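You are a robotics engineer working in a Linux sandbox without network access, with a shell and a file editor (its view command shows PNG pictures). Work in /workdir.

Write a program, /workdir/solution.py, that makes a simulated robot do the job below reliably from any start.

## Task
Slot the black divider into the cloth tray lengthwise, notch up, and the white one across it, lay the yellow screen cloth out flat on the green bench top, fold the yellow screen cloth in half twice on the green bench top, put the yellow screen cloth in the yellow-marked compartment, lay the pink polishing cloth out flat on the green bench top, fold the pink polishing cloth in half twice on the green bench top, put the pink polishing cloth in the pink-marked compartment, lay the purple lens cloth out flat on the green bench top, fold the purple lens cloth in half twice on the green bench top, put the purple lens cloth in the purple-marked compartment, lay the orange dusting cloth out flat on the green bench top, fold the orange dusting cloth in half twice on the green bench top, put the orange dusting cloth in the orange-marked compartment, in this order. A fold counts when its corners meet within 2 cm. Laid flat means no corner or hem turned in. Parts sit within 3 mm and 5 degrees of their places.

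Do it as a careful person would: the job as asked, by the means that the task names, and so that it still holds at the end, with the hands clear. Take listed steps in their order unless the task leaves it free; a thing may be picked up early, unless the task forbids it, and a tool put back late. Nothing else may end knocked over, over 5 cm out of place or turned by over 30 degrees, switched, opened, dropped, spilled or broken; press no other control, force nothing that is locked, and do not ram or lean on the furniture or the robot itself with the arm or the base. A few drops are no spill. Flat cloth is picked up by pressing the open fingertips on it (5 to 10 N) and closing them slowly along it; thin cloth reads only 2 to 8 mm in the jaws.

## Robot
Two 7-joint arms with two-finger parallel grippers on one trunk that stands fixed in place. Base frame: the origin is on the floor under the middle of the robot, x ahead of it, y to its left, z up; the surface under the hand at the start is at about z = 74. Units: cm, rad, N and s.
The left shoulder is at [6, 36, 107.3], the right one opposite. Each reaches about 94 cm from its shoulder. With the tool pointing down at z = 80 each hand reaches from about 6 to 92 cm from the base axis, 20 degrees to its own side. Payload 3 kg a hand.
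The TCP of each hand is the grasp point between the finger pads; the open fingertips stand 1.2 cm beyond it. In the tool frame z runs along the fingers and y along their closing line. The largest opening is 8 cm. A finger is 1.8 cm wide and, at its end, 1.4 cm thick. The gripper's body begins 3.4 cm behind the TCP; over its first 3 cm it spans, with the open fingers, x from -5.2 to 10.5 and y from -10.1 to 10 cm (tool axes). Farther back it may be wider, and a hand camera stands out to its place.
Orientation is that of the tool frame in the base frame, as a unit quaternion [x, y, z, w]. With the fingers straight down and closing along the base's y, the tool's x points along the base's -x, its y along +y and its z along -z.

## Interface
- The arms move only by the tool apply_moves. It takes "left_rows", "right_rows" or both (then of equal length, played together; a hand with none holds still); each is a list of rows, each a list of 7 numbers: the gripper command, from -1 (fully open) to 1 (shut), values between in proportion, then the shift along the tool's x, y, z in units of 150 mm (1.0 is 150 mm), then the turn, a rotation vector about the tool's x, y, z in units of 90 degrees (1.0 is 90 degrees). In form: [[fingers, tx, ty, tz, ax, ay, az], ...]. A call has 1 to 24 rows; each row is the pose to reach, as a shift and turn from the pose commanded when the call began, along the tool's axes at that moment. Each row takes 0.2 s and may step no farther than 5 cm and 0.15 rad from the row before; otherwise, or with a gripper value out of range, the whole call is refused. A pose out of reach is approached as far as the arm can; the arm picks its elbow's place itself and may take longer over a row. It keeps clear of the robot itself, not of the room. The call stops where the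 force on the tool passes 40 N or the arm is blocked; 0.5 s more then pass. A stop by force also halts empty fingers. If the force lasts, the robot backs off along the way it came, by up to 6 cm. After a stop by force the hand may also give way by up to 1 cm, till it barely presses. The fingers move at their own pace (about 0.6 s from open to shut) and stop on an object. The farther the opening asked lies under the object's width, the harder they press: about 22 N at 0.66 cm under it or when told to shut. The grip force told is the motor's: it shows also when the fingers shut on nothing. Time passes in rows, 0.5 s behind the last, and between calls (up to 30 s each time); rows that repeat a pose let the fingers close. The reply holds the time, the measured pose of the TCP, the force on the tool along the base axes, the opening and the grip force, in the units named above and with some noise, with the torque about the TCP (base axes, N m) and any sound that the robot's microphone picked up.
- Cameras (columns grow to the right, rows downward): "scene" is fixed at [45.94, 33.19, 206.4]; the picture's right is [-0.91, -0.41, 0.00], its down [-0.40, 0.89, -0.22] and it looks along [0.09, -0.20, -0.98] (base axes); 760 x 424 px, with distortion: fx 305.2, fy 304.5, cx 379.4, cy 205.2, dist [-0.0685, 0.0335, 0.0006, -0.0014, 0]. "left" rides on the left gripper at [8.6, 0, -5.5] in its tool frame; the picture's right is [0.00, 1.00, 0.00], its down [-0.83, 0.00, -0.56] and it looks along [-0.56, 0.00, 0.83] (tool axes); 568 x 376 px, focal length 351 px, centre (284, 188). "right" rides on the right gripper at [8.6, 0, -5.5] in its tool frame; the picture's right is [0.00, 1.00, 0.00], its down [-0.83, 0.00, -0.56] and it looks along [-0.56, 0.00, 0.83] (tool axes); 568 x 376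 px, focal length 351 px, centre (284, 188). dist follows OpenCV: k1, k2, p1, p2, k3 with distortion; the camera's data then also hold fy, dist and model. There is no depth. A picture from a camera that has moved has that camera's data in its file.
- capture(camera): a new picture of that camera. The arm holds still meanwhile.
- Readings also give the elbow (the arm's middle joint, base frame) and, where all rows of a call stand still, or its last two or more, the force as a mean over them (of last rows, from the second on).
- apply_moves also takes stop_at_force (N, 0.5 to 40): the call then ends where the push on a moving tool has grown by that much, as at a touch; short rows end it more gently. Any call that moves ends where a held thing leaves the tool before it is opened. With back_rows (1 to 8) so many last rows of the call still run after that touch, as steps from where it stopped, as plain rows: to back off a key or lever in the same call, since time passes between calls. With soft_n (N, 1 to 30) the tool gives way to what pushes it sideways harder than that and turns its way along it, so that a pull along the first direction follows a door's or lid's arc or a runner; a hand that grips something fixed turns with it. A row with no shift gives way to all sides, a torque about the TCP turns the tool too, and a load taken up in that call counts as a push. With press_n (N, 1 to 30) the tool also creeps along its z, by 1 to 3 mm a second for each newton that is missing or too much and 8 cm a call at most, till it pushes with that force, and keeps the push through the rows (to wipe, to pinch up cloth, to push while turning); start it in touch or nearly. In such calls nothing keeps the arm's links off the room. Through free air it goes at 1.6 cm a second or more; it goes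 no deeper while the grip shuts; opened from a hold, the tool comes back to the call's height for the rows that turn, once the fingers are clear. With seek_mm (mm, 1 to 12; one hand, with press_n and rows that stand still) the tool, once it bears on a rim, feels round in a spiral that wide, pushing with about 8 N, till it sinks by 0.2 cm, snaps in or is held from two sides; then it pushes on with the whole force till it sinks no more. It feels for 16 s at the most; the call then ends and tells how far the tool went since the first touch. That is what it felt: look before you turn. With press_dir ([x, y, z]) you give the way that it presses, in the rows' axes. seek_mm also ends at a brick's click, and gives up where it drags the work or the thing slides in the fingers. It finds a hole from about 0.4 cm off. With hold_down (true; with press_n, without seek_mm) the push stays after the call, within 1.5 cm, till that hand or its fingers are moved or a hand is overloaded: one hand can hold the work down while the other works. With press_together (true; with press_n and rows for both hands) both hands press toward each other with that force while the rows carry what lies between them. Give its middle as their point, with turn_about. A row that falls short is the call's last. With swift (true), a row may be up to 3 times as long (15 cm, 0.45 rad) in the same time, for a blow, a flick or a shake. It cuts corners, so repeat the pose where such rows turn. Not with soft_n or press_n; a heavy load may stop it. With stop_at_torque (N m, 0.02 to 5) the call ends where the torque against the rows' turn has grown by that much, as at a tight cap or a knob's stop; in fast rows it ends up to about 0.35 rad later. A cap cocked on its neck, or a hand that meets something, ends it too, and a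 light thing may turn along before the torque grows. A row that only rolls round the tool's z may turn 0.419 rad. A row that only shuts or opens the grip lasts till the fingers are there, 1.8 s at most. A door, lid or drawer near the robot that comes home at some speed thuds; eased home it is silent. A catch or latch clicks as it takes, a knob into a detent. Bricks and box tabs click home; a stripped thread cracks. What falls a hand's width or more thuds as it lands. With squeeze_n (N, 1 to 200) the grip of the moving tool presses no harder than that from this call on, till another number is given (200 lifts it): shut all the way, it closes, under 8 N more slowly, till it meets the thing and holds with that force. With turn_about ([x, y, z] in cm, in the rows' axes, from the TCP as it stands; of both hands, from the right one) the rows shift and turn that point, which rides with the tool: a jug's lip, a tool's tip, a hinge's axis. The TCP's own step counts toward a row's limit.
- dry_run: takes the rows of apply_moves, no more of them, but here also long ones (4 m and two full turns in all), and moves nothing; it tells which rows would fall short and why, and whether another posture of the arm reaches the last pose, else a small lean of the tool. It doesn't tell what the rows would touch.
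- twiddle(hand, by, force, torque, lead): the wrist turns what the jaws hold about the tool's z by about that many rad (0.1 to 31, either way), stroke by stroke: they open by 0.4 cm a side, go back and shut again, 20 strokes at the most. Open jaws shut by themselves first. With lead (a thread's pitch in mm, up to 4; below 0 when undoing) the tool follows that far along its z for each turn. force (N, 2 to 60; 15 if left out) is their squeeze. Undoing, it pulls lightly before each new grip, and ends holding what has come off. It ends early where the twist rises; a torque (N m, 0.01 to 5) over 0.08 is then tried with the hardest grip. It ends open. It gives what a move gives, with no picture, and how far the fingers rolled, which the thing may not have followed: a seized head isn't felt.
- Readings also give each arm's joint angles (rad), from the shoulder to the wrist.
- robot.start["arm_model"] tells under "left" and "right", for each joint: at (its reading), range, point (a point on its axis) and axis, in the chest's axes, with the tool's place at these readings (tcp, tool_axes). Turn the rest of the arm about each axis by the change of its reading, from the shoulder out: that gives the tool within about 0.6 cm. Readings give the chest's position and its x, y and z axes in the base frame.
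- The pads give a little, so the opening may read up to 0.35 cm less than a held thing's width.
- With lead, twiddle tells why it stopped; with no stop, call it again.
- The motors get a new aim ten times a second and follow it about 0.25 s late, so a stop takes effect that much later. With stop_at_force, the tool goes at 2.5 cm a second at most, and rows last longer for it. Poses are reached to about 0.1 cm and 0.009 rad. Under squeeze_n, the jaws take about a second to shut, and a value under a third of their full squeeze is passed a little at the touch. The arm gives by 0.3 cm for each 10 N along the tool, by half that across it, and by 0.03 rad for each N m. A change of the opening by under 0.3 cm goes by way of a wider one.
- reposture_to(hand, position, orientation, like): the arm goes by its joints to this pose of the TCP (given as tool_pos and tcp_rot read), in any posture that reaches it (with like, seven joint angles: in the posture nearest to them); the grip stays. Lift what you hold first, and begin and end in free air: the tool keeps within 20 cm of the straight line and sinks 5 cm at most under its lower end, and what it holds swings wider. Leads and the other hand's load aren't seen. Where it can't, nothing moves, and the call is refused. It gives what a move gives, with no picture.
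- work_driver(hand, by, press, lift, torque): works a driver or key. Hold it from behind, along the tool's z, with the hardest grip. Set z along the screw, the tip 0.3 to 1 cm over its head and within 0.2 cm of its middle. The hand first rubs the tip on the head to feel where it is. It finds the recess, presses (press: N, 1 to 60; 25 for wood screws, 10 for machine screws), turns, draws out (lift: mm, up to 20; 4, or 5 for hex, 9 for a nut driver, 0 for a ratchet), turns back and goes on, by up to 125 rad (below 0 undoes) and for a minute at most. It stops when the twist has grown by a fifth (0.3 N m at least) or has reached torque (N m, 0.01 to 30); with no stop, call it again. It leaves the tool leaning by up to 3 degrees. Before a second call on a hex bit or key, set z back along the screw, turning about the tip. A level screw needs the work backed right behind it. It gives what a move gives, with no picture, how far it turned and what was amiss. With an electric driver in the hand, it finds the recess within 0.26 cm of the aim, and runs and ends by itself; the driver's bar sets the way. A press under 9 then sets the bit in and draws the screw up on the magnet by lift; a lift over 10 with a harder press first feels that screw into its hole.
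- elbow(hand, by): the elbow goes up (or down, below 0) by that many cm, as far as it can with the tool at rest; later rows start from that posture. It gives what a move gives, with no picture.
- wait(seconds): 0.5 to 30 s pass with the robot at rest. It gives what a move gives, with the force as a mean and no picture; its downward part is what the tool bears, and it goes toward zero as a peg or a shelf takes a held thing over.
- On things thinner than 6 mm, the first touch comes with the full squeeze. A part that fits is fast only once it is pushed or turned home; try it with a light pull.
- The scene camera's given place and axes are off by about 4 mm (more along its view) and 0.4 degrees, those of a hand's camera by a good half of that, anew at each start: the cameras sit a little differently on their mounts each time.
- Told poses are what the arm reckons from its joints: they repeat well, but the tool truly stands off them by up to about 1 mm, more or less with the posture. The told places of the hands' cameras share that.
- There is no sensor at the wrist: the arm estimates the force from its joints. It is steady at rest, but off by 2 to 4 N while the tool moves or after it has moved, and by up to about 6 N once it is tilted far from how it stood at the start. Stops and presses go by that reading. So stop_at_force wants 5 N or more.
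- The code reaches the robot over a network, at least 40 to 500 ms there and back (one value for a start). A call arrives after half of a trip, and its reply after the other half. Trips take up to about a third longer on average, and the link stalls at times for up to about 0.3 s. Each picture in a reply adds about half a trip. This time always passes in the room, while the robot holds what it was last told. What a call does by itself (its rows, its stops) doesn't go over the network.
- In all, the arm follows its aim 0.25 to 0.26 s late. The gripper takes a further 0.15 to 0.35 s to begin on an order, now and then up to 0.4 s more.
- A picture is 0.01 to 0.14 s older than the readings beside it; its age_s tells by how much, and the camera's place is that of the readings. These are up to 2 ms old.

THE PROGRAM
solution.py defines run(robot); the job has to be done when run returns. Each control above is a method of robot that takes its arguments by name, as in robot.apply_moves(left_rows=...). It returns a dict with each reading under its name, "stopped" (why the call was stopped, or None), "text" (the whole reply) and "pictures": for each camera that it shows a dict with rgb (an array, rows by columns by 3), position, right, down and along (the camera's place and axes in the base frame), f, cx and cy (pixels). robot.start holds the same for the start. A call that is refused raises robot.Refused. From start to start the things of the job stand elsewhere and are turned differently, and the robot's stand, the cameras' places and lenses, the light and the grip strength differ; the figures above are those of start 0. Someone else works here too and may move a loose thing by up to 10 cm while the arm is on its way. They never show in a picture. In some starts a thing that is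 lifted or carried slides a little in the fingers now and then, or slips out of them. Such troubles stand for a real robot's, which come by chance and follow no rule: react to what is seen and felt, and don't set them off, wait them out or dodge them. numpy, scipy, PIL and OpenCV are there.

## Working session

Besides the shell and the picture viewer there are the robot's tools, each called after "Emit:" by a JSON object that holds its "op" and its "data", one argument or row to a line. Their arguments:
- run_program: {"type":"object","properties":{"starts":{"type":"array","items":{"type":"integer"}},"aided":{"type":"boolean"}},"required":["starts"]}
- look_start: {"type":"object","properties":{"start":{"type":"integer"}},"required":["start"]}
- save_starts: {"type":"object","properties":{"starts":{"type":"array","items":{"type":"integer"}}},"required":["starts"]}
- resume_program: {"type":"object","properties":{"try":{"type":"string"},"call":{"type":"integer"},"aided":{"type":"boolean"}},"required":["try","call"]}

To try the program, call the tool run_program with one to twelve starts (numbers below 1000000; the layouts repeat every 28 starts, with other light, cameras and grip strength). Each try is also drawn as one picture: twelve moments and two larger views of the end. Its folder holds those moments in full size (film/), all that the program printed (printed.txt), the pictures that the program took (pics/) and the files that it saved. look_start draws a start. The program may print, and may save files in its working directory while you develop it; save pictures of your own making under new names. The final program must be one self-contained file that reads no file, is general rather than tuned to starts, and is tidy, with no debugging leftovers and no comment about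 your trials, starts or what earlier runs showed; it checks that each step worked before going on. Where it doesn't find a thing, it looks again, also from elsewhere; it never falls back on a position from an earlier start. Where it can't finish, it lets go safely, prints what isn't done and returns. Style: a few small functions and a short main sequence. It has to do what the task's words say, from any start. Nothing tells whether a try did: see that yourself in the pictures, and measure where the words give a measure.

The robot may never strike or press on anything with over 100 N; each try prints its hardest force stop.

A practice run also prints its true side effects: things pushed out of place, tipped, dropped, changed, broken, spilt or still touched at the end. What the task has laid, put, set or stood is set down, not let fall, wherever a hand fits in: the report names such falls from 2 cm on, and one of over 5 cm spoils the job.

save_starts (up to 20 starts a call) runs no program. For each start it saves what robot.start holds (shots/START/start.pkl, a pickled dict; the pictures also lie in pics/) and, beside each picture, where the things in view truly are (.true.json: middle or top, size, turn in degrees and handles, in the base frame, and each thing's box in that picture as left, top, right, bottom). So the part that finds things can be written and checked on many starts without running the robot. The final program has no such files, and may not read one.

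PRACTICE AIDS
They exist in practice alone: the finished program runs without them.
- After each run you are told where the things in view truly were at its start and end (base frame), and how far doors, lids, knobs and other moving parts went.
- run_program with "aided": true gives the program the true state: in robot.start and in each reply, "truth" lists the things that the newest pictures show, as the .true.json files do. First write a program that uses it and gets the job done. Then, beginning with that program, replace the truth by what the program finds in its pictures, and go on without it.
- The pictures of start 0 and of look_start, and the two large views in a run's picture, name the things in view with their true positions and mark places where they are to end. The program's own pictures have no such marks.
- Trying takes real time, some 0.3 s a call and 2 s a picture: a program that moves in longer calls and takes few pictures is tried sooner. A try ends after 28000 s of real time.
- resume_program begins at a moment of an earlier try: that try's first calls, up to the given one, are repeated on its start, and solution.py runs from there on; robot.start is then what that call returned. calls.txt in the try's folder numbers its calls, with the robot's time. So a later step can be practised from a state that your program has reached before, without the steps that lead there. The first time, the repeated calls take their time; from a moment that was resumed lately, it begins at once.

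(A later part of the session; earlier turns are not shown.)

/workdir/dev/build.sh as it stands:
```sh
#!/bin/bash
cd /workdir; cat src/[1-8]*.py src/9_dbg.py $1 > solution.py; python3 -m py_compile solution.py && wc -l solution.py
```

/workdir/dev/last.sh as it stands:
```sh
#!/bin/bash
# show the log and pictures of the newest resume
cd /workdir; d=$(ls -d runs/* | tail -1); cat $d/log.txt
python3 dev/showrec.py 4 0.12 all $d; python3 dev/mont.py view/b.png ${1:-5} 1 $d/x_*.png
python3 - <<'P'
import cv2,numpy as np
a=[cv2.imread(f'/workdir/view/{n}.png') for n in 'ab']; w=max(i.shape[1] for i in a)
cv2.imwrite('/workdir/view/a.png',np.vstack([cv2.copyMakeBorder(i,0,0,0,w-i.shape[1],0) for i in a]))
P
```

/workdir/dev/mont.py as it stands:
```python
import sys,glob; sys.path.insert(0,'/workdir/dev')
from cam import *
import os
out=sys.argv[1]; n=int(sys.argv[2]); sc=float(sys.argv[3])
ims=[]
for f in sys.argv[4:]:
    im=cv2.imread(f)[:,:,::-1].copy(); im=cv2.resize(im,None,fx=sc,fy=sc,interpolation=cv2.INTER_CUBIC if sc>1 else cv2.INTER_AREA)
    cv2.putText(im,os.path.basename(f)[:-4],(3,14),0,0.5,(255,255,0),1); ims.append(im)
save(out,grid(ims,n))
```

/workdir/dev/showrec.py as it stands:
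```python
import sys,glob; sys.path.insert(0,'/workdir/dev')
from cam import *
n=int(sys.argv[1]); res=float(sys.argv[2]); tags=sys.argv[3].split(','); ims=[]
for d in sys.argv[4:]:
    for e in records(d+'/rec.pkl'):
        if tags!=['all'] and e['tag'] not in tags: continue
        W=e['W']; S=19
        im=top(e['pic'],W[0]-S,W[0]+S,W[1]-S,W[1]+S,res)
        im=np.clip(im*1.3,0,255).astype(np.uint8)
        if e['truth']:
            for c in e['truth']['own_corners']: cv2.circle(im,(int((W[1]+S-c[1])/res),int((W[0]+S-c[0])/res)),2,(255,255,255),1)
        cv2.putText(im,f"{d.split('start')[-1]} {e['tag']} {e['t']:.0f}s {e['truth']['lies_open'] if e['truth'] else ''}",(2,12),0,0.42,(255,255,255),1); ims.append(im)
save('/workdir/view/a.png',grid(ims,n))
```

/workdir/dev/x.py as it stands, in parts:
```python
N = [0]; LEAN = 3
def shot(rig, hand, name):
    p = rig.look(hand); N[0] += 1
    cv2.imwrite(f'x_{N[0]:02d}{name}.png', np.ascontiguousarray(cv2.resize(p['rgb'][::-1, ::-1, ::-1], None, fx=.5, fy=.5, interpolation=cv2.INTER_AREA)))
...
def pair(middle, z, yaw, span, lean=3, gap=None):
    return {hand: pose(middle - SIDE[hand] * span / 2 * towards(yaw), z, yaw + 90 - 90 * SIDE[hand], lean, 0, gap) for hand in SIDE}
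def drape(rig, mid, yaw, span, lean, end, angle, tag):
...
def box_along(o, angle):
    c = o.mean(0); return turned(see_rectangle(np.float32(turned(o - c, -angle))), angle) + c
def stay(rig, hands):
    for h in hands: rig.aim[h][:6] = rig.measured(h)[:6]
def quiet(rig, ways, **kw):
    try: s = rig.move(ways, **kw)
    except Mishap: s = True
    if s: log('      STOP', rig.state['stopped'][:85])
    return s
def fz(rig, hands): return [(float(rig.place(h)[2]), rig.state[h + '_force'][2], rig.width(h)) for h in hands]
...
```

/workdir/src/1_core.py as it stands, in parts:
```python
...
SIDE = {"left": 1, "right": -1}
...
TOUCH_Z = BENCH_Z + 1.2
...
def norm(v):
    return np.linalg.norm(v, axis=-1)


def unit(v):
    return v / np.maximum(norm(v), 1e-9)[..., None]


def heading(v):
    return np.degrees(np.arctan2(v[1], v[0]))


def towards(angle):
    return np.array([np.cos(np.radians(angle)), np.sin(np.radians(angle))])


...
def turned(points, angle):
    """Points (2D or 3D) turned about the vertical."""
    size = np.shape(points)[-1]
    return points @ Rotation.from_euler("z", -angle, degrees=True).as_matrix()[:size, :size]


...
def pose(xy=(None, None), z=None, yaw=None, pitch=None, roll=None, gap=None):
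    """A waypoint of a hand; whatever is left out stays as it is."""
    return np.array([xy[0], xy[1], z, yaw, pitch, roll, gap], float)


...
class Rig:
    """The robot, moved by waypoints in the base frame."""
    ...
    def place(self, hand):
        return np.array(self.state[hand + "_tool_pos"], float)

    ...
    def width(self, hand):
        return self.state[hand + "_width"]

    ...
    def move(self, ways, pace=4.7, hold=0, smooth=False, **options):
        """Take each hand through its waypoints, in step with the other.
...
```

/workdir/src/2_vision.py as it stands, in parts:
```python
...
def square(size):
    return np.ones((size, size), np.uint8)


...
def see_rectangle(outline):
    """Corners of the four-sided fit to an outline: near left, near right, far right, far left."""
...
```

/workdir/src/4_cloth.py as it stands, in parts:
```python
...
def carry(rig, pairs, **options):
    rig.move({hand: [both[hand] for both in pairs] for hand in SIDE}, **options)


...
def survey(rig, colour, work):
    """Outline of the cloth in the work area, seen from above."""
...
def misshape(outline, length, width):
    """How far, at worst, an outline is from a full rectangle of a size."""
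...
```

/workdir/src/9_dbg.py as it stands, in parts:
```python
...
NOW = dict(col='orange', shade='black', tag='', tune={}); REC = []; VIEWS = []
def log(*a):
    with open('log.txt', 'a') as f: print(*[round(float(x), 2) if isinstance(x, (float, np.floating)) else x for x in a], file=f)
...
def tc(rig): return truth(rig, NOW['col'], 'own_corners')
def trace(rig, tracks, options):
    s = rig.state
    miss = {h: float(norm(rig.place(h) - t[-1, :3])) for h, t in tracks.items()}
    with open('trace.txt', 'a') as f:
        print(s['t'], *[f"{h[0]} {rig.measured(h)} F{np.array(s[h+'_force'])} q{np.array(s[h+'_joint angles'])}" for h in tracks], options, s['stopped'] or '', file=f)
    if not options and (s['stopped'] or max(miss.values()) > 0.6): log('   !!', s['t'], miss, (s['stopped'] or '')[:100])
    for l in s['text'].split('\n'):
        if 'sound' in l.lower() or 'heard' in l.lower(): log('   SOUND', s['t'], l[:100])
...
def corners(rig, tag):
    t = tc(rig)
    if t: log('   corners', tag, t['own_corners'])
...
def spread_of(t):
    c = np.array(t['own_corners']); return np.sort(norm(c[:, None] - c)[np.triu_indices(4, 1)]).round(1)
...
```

```bash
cd /workdir && bash dev/last.sh 4 | cut -c1-260
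```

```text
 survey yellow  t 279.3 area 622 (0.99, 75.6) [23.8 24.3 24.7 24.9 33.7 35.3]
   corners survey [[37.6, -1.6, 74.1], [61.6, 2.2, 74.4], [59.8, 25.9, 74.1], [35.3, 23.2, 74.6]]
   !! 286.5 {'left': 0.201494416796081, 'right': 0.19416487838946114} stopped in row 6 (left hand): the force on the tool passed its limit at 40 N (the readings are from 
      STOP stopped in row 6 (left hand): the force on the tool passed its limit at 40 N (the rea
0.27 12 4.5s L err 0.00 take 0.0 R err -0.02 take 0.4 [-0.04, 0.03] [0.08 0.2 ] [(75.43, 4.9), (75.39, 2.0)] [(75.53, 1.9, 3.89), (75.38, 1.9, 3.86)]
   !! 291.3 {'left': 0.3224903099319492, 'right': 0.1697056274847814} stopped in row 7 (left hand): the force on the tool passed its limit at 40 N (the readings are from 
      STOP stopped in row 7 (left hand): the force on the tool passed its limit at 40 N (the rea
     after [24.2 24.6 24.8 24.9 34.2 35.4] 75.6
   !! 298.1 {'left': 0.3021588985947739, 'right': 0.13564659966250725} stopped in row 7 (left hand): the force on the tool passed its limit at 40 N (the readings are from 
      STOP stopped in row 7 (left hand): the force on the tool passed its limit at 40 N (the rea
0.27 4 10.5s L err -0.02 take 3.0 R err -0.01 take 3.5 [-0.1, -0.04] [-0.03  0.15] [(75.47, 1.3), (75.39, 0.8)] [(75.48, 3.4, 0.26), (75.35, 4.0, 0.29)]
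   !! 312.0 {'left': 6.162216048628765, 'right': 4.862146806525606} stopped in row 3 (left hand): the force on the tool passed its limit at 40 N (the readings are from 
      STOP stopped in row 3 (left hand): the force on the tool passed its limit at 40 N (the rea
     after [22.1 22.7 24.7 25.2 33.1 33.9] 76.0
   !! 315.9 {'left': 0.2968164415931217, 'right': 0.2817800560721196} stopped in row 7 (left hand): the force on the tool passed its limit at 40 N (the readings are from 
      STOP stopped in row 7 (left hand): the force on the tool passed its limit at 40 N (the rea
0.27 1 7.5s L err -0.06 take 1.0 R err 0.11 take 4.1 [0.01, 0.03] [-0.02  0.02] [(75.45, 1.2), (75.43, -1.1)] [(75.47, 0.8, 0.29), (75.41, 0.8, 0.29)]
   !! 327.3 {'left': 5.434413206341442, 'right': 4.5010452959808225} stopped in row 3 (left hand): the force on the tool passed its limit at 40 N (the readings are from 
      STOP stopped in row 3 (left hand): the force on the tool passed its limit at 40 N (the rea
     after [19.5 22.7 25.  25.1 32.6 32.9] 77.2
   !! 331.4 {'left': 0.3754996671103762, 'right': 0.2238302928560066} stopped in row 7 (left hand): the force on the tool passed its limit at 40 N (the readings are from 
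      STOP stopped in row 7 (left hand): the force on the tool passed its limit at 40 N (the rea
0.4 12 10.6s L err 0.08 take 4.2 R err 0.03 take 1.6 [0.1, -0.1] [0.03 0.18] [(75.57, 0.1), (75.4, 0.7)] [(75.46, 1.2, 0.26), (75.38, 5.1, 0.26)]
   !! 345.2 {'left': 6.834384440114531, 'right': 5.564934156660213} stopped in row 2 (left hand): the force on the tool passed its limit at 40 N (the readings are from 
      STOP stopped in row 2 (left hand): the force on the tool passed its limit at 40 N (the rea
     after [18.6 18.6 25.1 25.3 31.1 31.4] 74.9
0.4 1 6.7s L err 0.62 take 1.4 R err 0.42 take 1.4 [0.35, -0.01] [0.03 0.19] [(75.53, 11.4), (75.48, 6.3)] [(75.54, 9.8, 1.51), (75.46, 10.0, 1.66)]
   !! 358.3 {'left': 0.5140038910358613, 'right': 0.47560487802377216} stopped in row 7 (left hand): the force on the tool passed its limit at 40 N (the readings are from 
      STOP stopped in row 7 (left hand): the force on the tool passed its limit at 40 N (the rea
     after [18.6 19.1 24.2 25.  30.7 31.3] 75.6
0.18 12 9.0s L err 0.53 take 2.2 R err 0.65 take 2.9 [0.15, -0.43] [-0.03 -0.04] [(75.54, 7.1), (75.45, 6.3)] [(75.6, 7.2, 0.24), (75.51, 5.7, 0.24)]
   !! 381.4 {'left': 0.3635931792539559, 'right': 0.37576588456111853} stopped in row 7 (left hand): the force on the tool passed its limit at 40 N (the readings are from 
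      STOP stopped in row 7 (left hand): the force on the tool passed its limit at 40 N (the rea
     after [20.7 21.4 24.3 24.6 31.7 32.8] 77.1
   !! 395.0 {'left': 0.16062378404208646, 'right': 0.207123151772077} stopped in row 16 (left hand): the force on the tool passed its limit at 40 N (the readings are from
      STOP stopped in row 16 (left hand): the force on the tool passed its limit at 40 N (the re
0.27 12 8.7s L err -0.03 take 3.0 R err 0.00 take 2.7 [-0.3, 0.09] [0.16 0.16] [(75.44, 3.7), (75.38, 2.8)] [(75.41, 0.9, 0.26), (75.41, -0.3, 0.26)]
     after [23.2 24.8 24.8 25.1 33.6 35.5] 75.6
   !! 407.6 {'left': 0.13892443989447756, 'right': 0.12083045973593595} stopped in row 4 (left hand): the force on the tool passed its limit at 40 N (the readings are from 
      STOP stopped in row 4 (left hand): the force on the tool passed its limit at 40 N (the rea
0.27 4 3.6s L err -0.15 take 0.3 R err 0.07 take 0.6 [0.13, 0.21] [0.08 0.12] [(75.43, 4.7), (75.36, 1.2)] [(75.47, 1.2, 3.05), (75.36, 0.1, 3.17)]
   !! 413.3 {'left': 6.843800871667986, 'right': 5.558108852403971} stopped in row 2 (left hand): the force on the tool passed its limit at 40 N (the readings are from 
      STOP stopped in row 2 (left hand): the force on the tool passed its limit at 40 N (the rea
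     after [23.  23.7 25.  25.2 33.5 35.1] 75.6
      STOP stopped in row 3 (left hand): the force on the tool passed its limit at 40 N (the rea
0.27 1 3.5s L err 0.00 take 0.0 R err 0.10 take 0.2 [0.02, 0.03] [0.06 0.06] [(75.42, 5.2), (75.37, 1.4)] [(75.47, 1.4, 3.65), (75.38, -0.6, 3.48)]
   !! 425.4 {'left': 5.005936152289263, 'right': 4.070445386645821} stopped in row 4 (left hand): the force on the tool passed its limit at 40 N (the readings are from 
      STOP stopped in row 4 (left hand): the force on the tool passed its limit at 40 N (the rea
     after [24.5 24.8 25.  25.  34.6 35.7] 74.9
   !! 429.4 {'left': 0.3514256678161203, 'right': 0.18027756377320628} stopped in row 7 (left hand): the force on the tool passed its limit at 40 N (the readings are from 
      STOP stopped in row 7 (left hand): the force on the tool passed its limit at 40 N (the rea
0.4 12 12.6s L err -0.04 take 3.3 R err 0.09 take 3.2 [0.02, 0.1] [0.05 0.22] [(75.43, 1.8), (75.41, 0.6)] [(75.45, 5.9, 0.24), (75.38, 3.9, 0.24)]
   !! 447.5 {'left': 5.8451303759911415, 'right': 4.593015226745245} stopped in row 3 (left hand): the force on the tool passed its limit at 40 N (the readings are from 
      STOP stopped in row 3 (left hand): the force on the tool passed its limit at 40 N (the rea
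     after [22.5 22.8 25.1 25.2 33.6 34.1] 76.3
   !! 451.6 {'left': 0.413037528561274, 'right': 0.19235384061671137} stopped in row 7 (left hand): the force on the tool passed its limit at 40 N (the readings are from 
      STOP stopped in row 7 (left hand): the force on the tool passed its limit at 40 N (the rea
0.4 1 7.7s L err 0.09 take 3.9 R err -0.00 take 2.9 [0.15, 0.08] [-0.    0.21] [(75.52, 1.4), (75.41, 0.8)] [(75.44, 2.4, 0.29), (75.4, 5.1, 1.3)]
   !! 463.9 {'left': 3.2067837658262976, 'right': 2.840318412402633} stopped in row 6 (left hand): the force on the tool passed its limit at 40 N (the readings are from 
      STOP stopped in row 6 (left hand): the force on the tool passed its limit at 40 N (the rea
     after [21.6 23.5 25.1 25.1 33.6 33.9] 76.4
   !! 470.9 {'left': 0.04582575694955394, 'right': 0.08124038404635771} stopped in row 7 (left hand): the force on the tool passed its limit at 40 N (the readings are from 
      STOP stopped in row 7 (left hand): the force on the tool passed its limit at 40 N (the rea
0.18 12 5.3s L err -0.12 take 0.7 R err 0.04 take 1.1 [-0.02, 0.07] [-0.09  0.06] [(75.41, 10.4), (75.37, 4.7)] [(75.49, 1.2, 2.81), (75.39, 0.4, 2.83)]
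   !! 475.6 {'left': 0.3916631205513234, 'right': 0.2489979919597839} stopped in row 7 (left hand): the force on the tool passed its limit at 40 N (the readings are from 
      STOP stopped in row 7 (left hand): the force on the tool passed its limit at 40 N (the rea
     after [25.  25.  25.  25.1 35.2 35.6] 75.1
 survey yellow  t 481.6 area 637 (1.0, 75.1) [25.  25.  25.  25.1 35.2 35.6]
   corners survey [[36.5, -2.5, 74.1], [61.2, 2.1, 74.1], [56.8, 26.7, 74.1], [32.2, 22.1, 74.5]]
```

```bash
cd /workdir
sed -i "s/if not options and (s\['stopped'\] or max/if not options and not s['stopped'] and (max/" src/9_dbg.py
cat > dev/m2.py <<'E'
def run(robot):
    rig = Rig(robot); NOW['col'] = 'yellow'; work = np.array([48, 13.])
    L, R = np.array([47.7, 22.8]), np.array([49.4, 2.0])
    def trial(name, spots, **kw):
        rig.move({h: [pose(xy, TOUCH_Z + z + .015 * abs(p), yaw, p, 0, g) for z in (3, 1.2, .4)] for h, (xy, yaw, p, g) in spots.items()})
        stay(rig, spots); z0 = [float(rig.place(h)[2]) for h in spots]
        try: s = rig.move({h: [pose(z=TOUCH_Z - .1 + .015 * abs(v[2]) - .18 * ('bare' in name))] for h, v in spots.items()}, pace=.1, hold=4, **kw)
        except Mishap: s = True
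        log(name, z0, s and rig.state['stopped'][11:30], [(float(rig.place(h)[2]), rig.state[h + '_force'], rig.state[h + '_moment']) for h in spots])
        quiet(rig, {h: [pose(z=TOUCH_Z + 3)] for h in spots})
    try:
        rig.move({'left': [pose(L, 80, -85, 3)], 'right': [pose(R, 80, 95, 3)]})
        for p in (0, 3, 1.5, 7, 15):
            trial(f'left lean{p}', {'left': (L, -85, p, 4.5)})
            trial(f'right lean{p}', {'right': (R, 95, p, 4.5)})
            trial(f'both lean{p}', {'left': (L, -85, p, 4.5), 'right': (R, 95, p, 4.5)})
        trial('both lean3 soft', {'left': (L, -85, 3, 4.5), 'right': (R, 95, 3, 4.5)}, soft_n=8)
        rig.move({'right': [pose(z=95), pose((45, -20))]})
        for p in (0, 3):
            trial(f'left bare lean{p}', {'left': (L + [0, 6], -85, p, 4.5)})
            trial(f'left yaw-30 lean{p}', {'left': (L - [0, 3], -30, p, 4.5)})
        o = survey(rig, 'yellow', work); shot(rig, 'left', 'end')
    except Exception:
        log(traceback.format_exc())
E
bash dev/build.sh "dev/x.py dev/m2.py"
```

```text
964 solution.py
```

Emit:
{"op": "resume_program", "data": {
  "try": "013_start50",
  "call": 121,
  "aided": true
}}

```text
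start 50: the program ran to its end; ended at 382 s after 65 calls; force stops 10, the hardest at 40 N; side effects: none; picture: runs/021_start50/film.png
truly, at the start (base frame, cm): black divider middle [69.1, -6.8, 76.5], turned -100.0 degrees; white divider middle [74.2, -7.7, 76.5], turned -100.0 degrees; yellow screen cloth middle [35.2, 27.4, 75.7], its own corners [[38.9, 26.5, 74.1], [34.3, 35.1, 74.1], [31.3, 21.8, 74.6], [36.6, 16.1, 74.2]], 22% lying open; green bench top top [63.0, 2.5, 74.0], turned 90.0 degrees; yellow-marked compartment top [36.3, -22.8, 74.4], turned -90.0 degrees; pink polishing cloth middle [37.8, 51.6, 75.8], its own corners [[39.9, 44.9, 74.1], [32.3, 53.0, 74.1], [33.4, 63.5, 74.1], [42.4, 48.2, 74.2]], 38% lying open; pink-marked compartment top [53.7, -22.8, 74.4], turned -90.0 degrees; purple lens cloth middle [60.9, 49.3, 75.3], its own corners [[62.4, 53.9, 74.1], [57.9, 59.3, 74.1], [47.7, 52.9, 74.8], [59.2, 43.7, 74.1]], 42% lying open; purple-marked compartment top [36.3, -39.2, 74.4], turned -90.0 degrees; orange dusting cloth middle [66.6, 24.5, 75.9], its own corners [[62.3, 18.2, 75.2], [57.8, 25.1, 74.1], [61.3, 23.1, 77.9], [78.6, 26.3, 74.1]], 26% lying open; orange-marked compartment top [53.7, -39.2, 74.4], turned -90.0 degrees; cloth tray middle [45.0, -31.0, 76.0], turned -90.0 degrees; divider stand middle [71.6, -7.3, 75.0], turned -100.0 degrees
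truly, at the end (base frame, cm): black divider middle [45.1, -30.9, 76.1], turned 180.0 degrees; white divider middle [45.1, -30.9, 76.1], turned -90.0 degrees; yellow screen cloth middle [48.6, 12.1, 74.2], its own corners [[37.6, -1.7, 74.1], [61.6, 2.2, 74.3], [59.8, 25.9, 74.1], [35.3, 23.2, 74.6]], 99% lying open; green bench top top [63.0, 2.5, 74.0], turned 90.0 degrees; yellow-marked compartment top [36.4, -22.7, 74.4], turned -90.0 degrees; pink polishing cloth middle [37.8, 51.6, 75.8], its own corners [[39.9, 44.9, 74.1], [32.3, 53.0, 74.1], [33.4, 63.5, 74.1], [42.4, 48.2, 74.2]], 38% lying open; pink-marked compartment top [53.8, -22.7, 74.4], turned -90.0 degrees; purple lens cloth middle [60.9, 49.3, 75.3], its own corners [[62.4, 53.9, 74.1], [57.9, 59.3, 74.1], [47.7, 52.9, 74.8], [59.2, 43.7, 74.1]], 42% lying open; orange dusting cloth middle [82.4, 34.6, 76.3], its own corners [[77.9, 30.0, 75.0], [72.8, 35.2, 74.1], [77.1, 35.2, 79.5], [92.5, 36.5, 74.1]], 21% lying open; cloth tray middle [45.1, -30.9, 76.0], turned -90.0 degrees; divider stand middle [71.7, -7.3, 75.0], turned -100.0 degrees
```

```bash
cd /workdir && bash dev/last.sh 4 | cut -c1-260
```

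```text
left lean0 [75.63] row 9 (left hand):  [(75.41, [-3.1, -1.2, 1.9], [0.11, -0.32, 0.06])]
right lean0 [75.57] False [(75.32, [1.1, -0.4, 2.8], [-0.03, 0.11, 0.05])]
both lean0 [75.65, 75.62] row 9 (left hand):  [(75.53, [-1.6, -0.1, 1.0], [0.07, -0.35, 0.04]), (75.38, [0.0, 0.0, 0.3], [0.01, 0.02, 0.09])]
left lean3 [75.66] row 10 (left hand): [(75.44, [-1.4, -1.1, 2.8], [0.18, -0.15, -0.01])]
right lean3 [75.64] False [(75.38, [-1.5, -1.5, 2.8], [0.0, 0.12, 0.06])]
both lean3 [75.68, 75.69] row 8 (left hand):  [(75.48, [-2.7, -1.0, 1.8], [0.11, -0.41, 0.04]), (75.4, [0.6, -0.4, 0.1], [0.11, 0.14, -0.01])]
left lean1.5 [75.7] row 8 (left hand):  [(75.48, [-1.1, -0.6, -0.2], [0.04, -0.28, -0.12])]
right lean1.5 [75.67] False [(75.34, [-2.5, -2.1, 6.7], [-0.04, -0.01, 0.08])]
both lean1.5 [75.71, 75.6] row 8 (left hand):  [(75.43, [-2.4, -0.3, 3.3], [0.1, -0.27, 0.01]), (75.37, [-2.0, -1.2, 0.7], [0.08, -0.04, 0.11])]
left lean7 [75.7] row 9 (left hand):  [(75.52, [-3.3, -0.7, 1.7], [0.11, -0.46, 0.05])]
right lean7 [75.76] False [(75.41, [-4.5, -5.3, 13.9], [-0.11, 0.05, 0.13])]
both lean7 [75.72, 75.76] row 10 (left hand): [(75.55, [-0.5, 0.9, 1.2], [-0.08, -0.15, 0.02]), (75.45, [-0.5, 0.4, 1.3], [-0.08, -0.02, 0.08])]
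left lean15 [75.78] False [(75.55, [-1.6, -0.4, 5.1], [-0.21, -0.17, 0.02])]
right lean15 [75.78] False [(75.5, [-2.4, -3.8, 9.2], [-0.13, 0.01, 0.15])]
both lean15 [75.84, 75.82] row 10 (left hand): [(75.71, [-0.1, 1.1, 3.1], [0.03, -0.09, -0.02]), (75.52, [0.0, -0.4, 1.8], [-0.14, -0.05, 0.13])]
both lean3 soft [75.69, 75.66] False [(75.48, [-3.0, -1.3, 1.5], [0.14, -0.56, 0.09]), (75.39, [-2.9, -2.3, 7.3], [-0.2, 0.05, 0.12])]
left bare lean0 [75.52] False [(75.24, [-2.9, 0.8, 5.3], [0.04, -0.43, 0.0])]
left yaw-30 lean0 [75.69] False [(75.39, [-3.3, 0.8, 13.5], [0.51, -0.22, 0.21])]
left bare lean3 [75.74] False [(75.27, [-3.8, -0.1, 8.1], [0.11, -0.02, 0.06])]
left yaw-30 lean3 [75.72] row 10 (left hand): [(75.46, [-1.6, 0.0, 0.5], [0.01, -0.18, -0.03])]
 survey yellow  t 381.9 area 624 (0.99, 75.6) [23.8 24.3 24.7 25.  33.7 35.4]
   corners survey [[37.6, -1.7, 74.1], [61.6, 2.2, 74.3], [59.8, 25.9, 74.1], [35.3, 23.2, 74.6]]
```

```bash
cd /workdir
cat >> dev/x.py <<'E'
def touch(rig, hands):
    out = []
    for h in hands:
        stay(rig, [h]); s = rig.move({h: [pose(z=rig.place(h)[2] - 0.9)]}, pace=0.08, stop_at_force=5)
        out.append((s and rig.state['stopped'][15:17] + ('!' if 'limit' in rig.state['stopped'] else ''), float(rig.place(h)[2]), rig.state[h + '_force'][2]))
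    return out
def pinch5(rig, spots, depth=0.12, step=0.4, shots=0):
    rig.move({hand: [spot + [0, 0, 4, 0, 0, 0, 0], spot + [0, 0, 1, 0, 0, 0, 0], spot] for hand, spot in spots.items()})
    t = rig.state['t']; T = touch(rig, spots)
    if shots:
        for h in spots: shot(rig, h, 'pre')
    for _ in range(5):
        stay(rig, spots); n = int(max(rig.width(h) for h in spots) / step) + 1
        if not quiet(rig, {h: [pose(z=rig.place(h)[2] - depth * (.8 + .2 * k / n), gap=rig.width(h) * (1 - k / n) if k else None) for k in range(n + 1)] for h in spots}, hold=1): break
        depth *= 0.7
    log('pinched %.1fs' % (rig.state['t'] - t), T, fz(rig, spots))
def smooth(rig, mid, u, yaw, span):
    carry(rig, [pair(mid + a * u, TOUCH_Z + h, yaw, span, 3, 2) for a, h in ((7, 3), (7.5, 1.2), (7.5, .5))])
    touch(rig, SIDE); stay(rig, SIDE)
    goal = pair(mid + 13.5 * u, None, yaw - np.clip(yaw + 90, -4, 4), span, 3)
    quiet(rig, {h: [pose(z=rig.place(h)[2] - .08), goal[h], pose(), pose(z=TOUCH_Z + 1), pose(z=TOUCH_Z + 2)] for h in SIDE}, pace=1)
E
cat > dev/m2.py <<'E'
def run(robot):
    rig = Rig(robot); NOW['col'] = 'yellow'; work = np.array([48, 13.])
    try:
        o = survey(rig, 'yellow', work)
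        for depth, step in [(.12, .4), (.08, .4), (.16, .4), (.12, .8)] * 2:
            C = np.array(tc(rig)['own_corners'])[:, :2]; nr, fr, fl, nl = C; u = unit(fl + fr - nl - nr)
            l, r = (nl + fl) / 2, (nr + fr) / 2
            mid = (l + r) / 2; span = 21; yaw = heading(r - l)
            pinch5(rig, pair(mid, TOUCH_Z + .5, yaw, span, 3, 4.5), depth, step)
            D = (np.array(tc(rig)['own_corners'])[:, :2] - C) @ u
            log('  ', depth, step, 'L err %.2f take %.1f R err %.2f take %.1f' % ((D[3] + D[2]) / 2, D[3] - D[2], (D[0] + D[1]) / 2, D[0] - D[1]))
            stay(rig, SIDE); s = np.sign((work - mid) @ u)
            carry(rig, [pair(mid, TOUCH_Z + h, yaw, span, 3, g) for h, g in ((.7, 0), (.7, 4), (.7, 4), (4, 4))])
            smooth(rig, mid, s * u, yaw, span)
            log('     after', spread_of(tc(rig)), tc(rig)['top_z'])
        o = survey(rig, 'yellow', work)
        nl, nr, fr, fl = see_rectangle(o); u = unit(fl + fr - nl - nr)
        l, r = (nl + fl) / 2, (nr + fr) / 2
        mid = (l + r) / 2 - 0.5 * u; span = norm(l - r) - 3.5; yaw = heading(r - l)
        pinch5(rig, pair(mid, TOUCH_Z + 0.5, yaw, span, 3, 4.5)); corners(rig, 'pinch')
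        drape(rig, mid, yaw, span, 3, work + 6 * towards(-35), -35, 0)
        o = survey(rig, 'yellow', work)
        nl, nr, fr, fl = box_along(o, -35); u = unit(fl + fr - nl - nr); c = (nl + nr + fl + fr) / 4
        a, b = turned(o - c, -heading(u)).T; near = a[(abs(b) < 3) & (a < 0)].mean(); far = a[(abs(b) < 3) & (a > 0)].mean(); log(near, far)
        l, r = c + (near + 0.65) * u, c + (far - 1.5) * u
        mid = (l + r) / 2; span = norm(l - r); yaw = heading(r - l)
        carry(rig, [pair(mid, TOUCH_Z + 12, yaw, span + 14, 15, 4.5)])
        pinch5(rig, pair(mid, TOUCH_Z + 0.75, yaw, span, 15, 4.5), shots=1)
        shot(rig, 'left', 'pinch'); shot(rig, 'right', 'pinch'); corners(rig, 'pinch')
        drape(rig, mid, yaw, span, 15, work + [6, 0], 20, 1)
        o = survey(rig, 'yellow', work); misshape(o, 12, 12)
    except Exception:
        log(traceback.format_exc())
E
bash dev/build.sh "dev/x.py dev/m2.py"
```

```text
994 solution.py
```

Emit:
{"op": "resume_program", "data": {
  "try": "013_start50",
  "call": 121,
  "aided": true
}}

```text
start 50: the program ran to its end; ended at 531 s after 104 calls; force stops 0; side effects: none; picture: runs/022_start50/film.png
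truly, at the start (base frame, cm): black divider middle [69.1, -6.8, 76.5], turned -100.0 degrees; white divider middle [74.2, -7.7, 76.5], turned -100.0 degrees; yellow screen cloth middle [35.2, 27.4, 75.7], its own corners [[38.9, 26.5, 74.1], [34.3, 35.1, 74.1], [31.3, 21.8, 74.6], [36.6, 16.1, 74.2]], 22% lying open; green bench top top [63.0, 2.5, 74.0], turned 90.0 degrees; yellow-marked compartment top [36.3, -22.8, 74.4], turned -90.0 degrees; pink polishing cloth middle [37.8, 51.6, 75.8], its own corners [[39.9, 44.9, 74.1], [32.3, 53.0, 74.1], [33.4, 63.5, 74.1], [42.4, 48.2, 74.2]], 38% lying open; pink-marked compartment top [53.7, -22.8, 74.4], turned -90.0 degrees; purple lens cloth middle [60.9, 49.3, 75.3], its own corners [[62.4, 53.9, 74.1], [57.9, 59.3, 74.1], [47.7, 52.9, 74.8], [59.2, 43.7, 74.1]], 42% lying open; purple-marked compartment top [36.3, -39.2, 74.4], turned -90.0 degrees; orange dusting cloth middle [66.6, 24.5, 75.9], its own corners [[62.3, 18.2, 75.2], [57.8, 25.1, 74.1], [61.3, 23.1, 77.9], [78.6, 26.3, 74.1]], 26% lying open; orange-marked compartment top [53.7, -39.2, 74.4], turned -90.0 degrees; cloth tray middle [45.0, -31.0, 76.0], turned -90.0 degrees; divider stand middle [71.6, -7.3, 75.0], turned -100.0 degrees
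truly, at the end (base frame, cm): black divider middle [45.1, -30.9, 76.1], turned 180.0 degrees; white divider middle [45.1, -30.9, 76.1], turned -90.0 degrees; yellow screen cloth middle [48.8, 8.5, 75.0], its own corners [[42.1, 15.4, 74.1], [44.5, 5.1, 74.1], [47.8, 7.1, 74.1], [42.2, 13.9, 74.1]], 33% lying open; green bench top top [63.0, 2.5, 74.0], turned 90.0 degrees; yellow-marked compartment top [36.4, -22.7, 74.4], turned -90.0 degrees; pink polishing cloth middle [37.8, 51.6, 75.8], its own corners [[39.9, 44.9, 74.1], [32.3, 53.0, 74.1], [33.4, 63.5, 74.1], [42.4, 48.2, 74.2]], 38% lying open; pink-marked compartment top [53.8, -22.7, 74.4], turned -90.0 degrees; purple lens cloth middle [60.9, 49.3, 75.3], its own corners [[62.4, 53.9, 74.1], [57.9, 59.3, 74.1], [47.7, 52.9, 74.8], [59.2, 43.7, 74.1]], 42% lying open; orange dusting cloth middle [82.4, 34.6, 76.3], its own corners [[77.9, 30.0, 75.0], [72.8, 35.2, 74.1], [77.1, 35.2, 79.5], [92.5, 36.5, 74.1]], 21% lying open; cloth tray middle [45.1, -30.9, 76.0], turned -90.0 degrees; divider stand middle [71.7, -7.3, 75.0], turned -100.0 degrees
```

```bash
cd /workdir && bash dev/last.sh 4 | cut -c1-260
```

```text
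 survey yellow  t 279.1 area 622 (0.99, 75.6) [23.8 24.3 24.7 24.9 33.7 35.3]
   corners survey [[37.6, -1.6, 74.1], [61.6, 2.2, 74.4], [59.8, 25.9, 74.1], [35.3, 23.2, 74.6]]
pinched 11.2s [('7 ', 75.47, 1.4), ('8 ', 75.4, 0.3)] [(75.44, 3.4, 0.24), (75.39, 1.6, 0.24)]
   0.12 0.4 L err 0.11 take 3.4 R err -0.08 take 3.6
     after [24.  24.4 24.7 24.8 33.7 35.5] 75.5
pinched 10.8s [('6 ', 75.47, 1.7), ('7 ', 75.4, -1.1)] [(75.45, 3.2, 0.24), (75.37, 2.4, 0.24)]
   0.08 0.4 L err -0.14 take 3.1 R err -0.00 take 3.4
     after [24.7 24.7 24.8 25.  34.8 35.4] 75.1
pinched 12.2s [('7 ', 75.47, 0.5), ('7 ', 75.4, -0.1)] [(75.44, 2.9, 0.24), (75.36, 3.5, 0.24)]
   0.16 0.4 L err 0.07 take 3.1 R err 0.00 take 3.6
     after [24.6 24.7 24.8 25.1 34.9 35.2] 75.0
pinched 9.4s [('6 ', 75.47, 1.2), ('8 ', 75.39, 0.7)] [(75.42, 1.8, 0.24), (75.37, 2.6, 0.24)]
   0.12 0.8 L err 0.02 take 3.2 R err 0.16 take 3.3
     after [24.8 24.8 24.9 25.2 34.8 35.7] 75.0
pinched 11.3s [('7 ', 75.43, 3.5), ('8 ', 75.4, -1.4)] [(75.43, 2.3, 0.24), (75.36, 1.5, 0.24)]
   0.12 0.4 L err 0.07 take 3.5 R err 0.09 take 3.4
     after [24.7 24.9 25.1 25.2 35.1 35.5] 74.9
pinched 10.8s [('7 ', 75.5, 1.4), ('8 ', 75.4, 0.0)] [(75.47, 3.8, 0.24), (75.38, 2.4, 0.24)]
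   0.08 0.4 L err -0.08 take 3.4 R err 0.16 take 3.5
     after [24.7 24.8 24.9 25.2 34.9 35.6] 75.0
pinched 11.6s [('7 ', 75.47, 0.5), ('8 ', 75.4, -0.2)] [(75.43, 4.2, 0.24), (75.36, 4.7, 0.24)]
   0.16 0.4 L err 0.07 take 3.5 R err 0.14 take 3.3
     after [24.7 24.8 24.9 25.2 35.  35.4] 74.9
pinched 9.3s [('8 ', 75.46, 1.2), ('9 ', 75.4, -0.5)] [(75.43, 3.0, 0.24), (75.39, 2.7, 0.24)]
   0.12 0.8 L err 0.07 take 3.3 R err 0.30 take 3.4
     after [24.7 24.8 25.  25.2 35.1 35.3] 75.0
 survey yellow  t 470.8 area 635 (1.0, 75.0) [24.7 24.8 25.  25.2 35.1 35.3]
   corners survey [[40.4, -7.3, 74.1], [64.7, -2.4, 74.1], [60.3, 21.9, 74.1], [35.7, 17.4, 74.8]]
pinched 10.3s [('8 ', 75.47, 1.0), ('8 ', 75.4, 1.0)] [(75.43, 2.8, 0.24), (75.39, 2.1, 0.24)]
   corners pinch [[42.1, -7.1, 74.1], [62.9, -2.7, 74.1], [58.3, 21.9, 74.1], [37.2, 17.6, 74.7]]
   grips 0.24 [  1.7 -10.2   3.2] 0.24 [ 1.9 10.   3.8]
   corners hang [[32.6, 8.4, 76.2], [33.4, 8.5, 76.1], [48.1, 28.5, 75.9], [45.7, 29.1, 76.2]]
   grips 0.24 [  1.7 -11.    1.2] 0.24 [ 1.6 10.1  1.7]
   corners laid [[36.9, 5.2, 74.7], [37.5, 5.2, 74.4], [51.3, 26.2, 74.2], [51.0, 26.0, 74.9]]
 survey yellow  t 498.4 area 323 (0.52, 75.4) [ 0.6  0.8 24.9 25.1 25.2 25.4]
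   corners survey [[36.9, 5.3, 74.7], [37.4, 5.2, 74.4], [51.4, 26.1, 74.2], [51.1, 26.0, 74.9]]
-6.45 6.19
pinched 11.3s [('6 ', 75.62, 1.0), ('10', 75.56, 1.6)] [(75.58, 2.2, 0.24), (75.53, 2.1, 0.48)]
   corners pinch [[37.6, 7.4, 74.2], [37.8, 5.2, 74.7], [51.6, 25.9, 74.2], [49.7, 24.6, 74.9]]
   grips 0.24 [ 0.5 10.2  3.3] 0.22 [ -8.9 -10.3   5.7]
   corners hang [[37.8, 13.4, 76.1], [44.2, 5.2, 74.6], [47.7, 7.1, 74.2], [40.3, 13.2, 76.3]]
   grips 0.24 [  1.5 -10.3   1.8] 0.24 [-1.2  7.8  2.5]
   corners laid [[42.1, 15.3, 74.1], [44.1, 5.1, 74.1], [47.8, 7.1, 74.1], [42.2, 13.8, 74.1]]
 survey yellow  t 530.6 area 199 (0.33, 77.7) [ 1.5  3.9  8.8  9.1 10.1 10.6]
   corners survey [[42.1, 15.4, 74.1], [44.5, 5.1, 74.1], [47.8, 7.1, 74.1], [42.2, 13.9, 74.1]]
  shape [16.54 13.98 14.96 13.96] blunt 2.13 ragged 1.40
```

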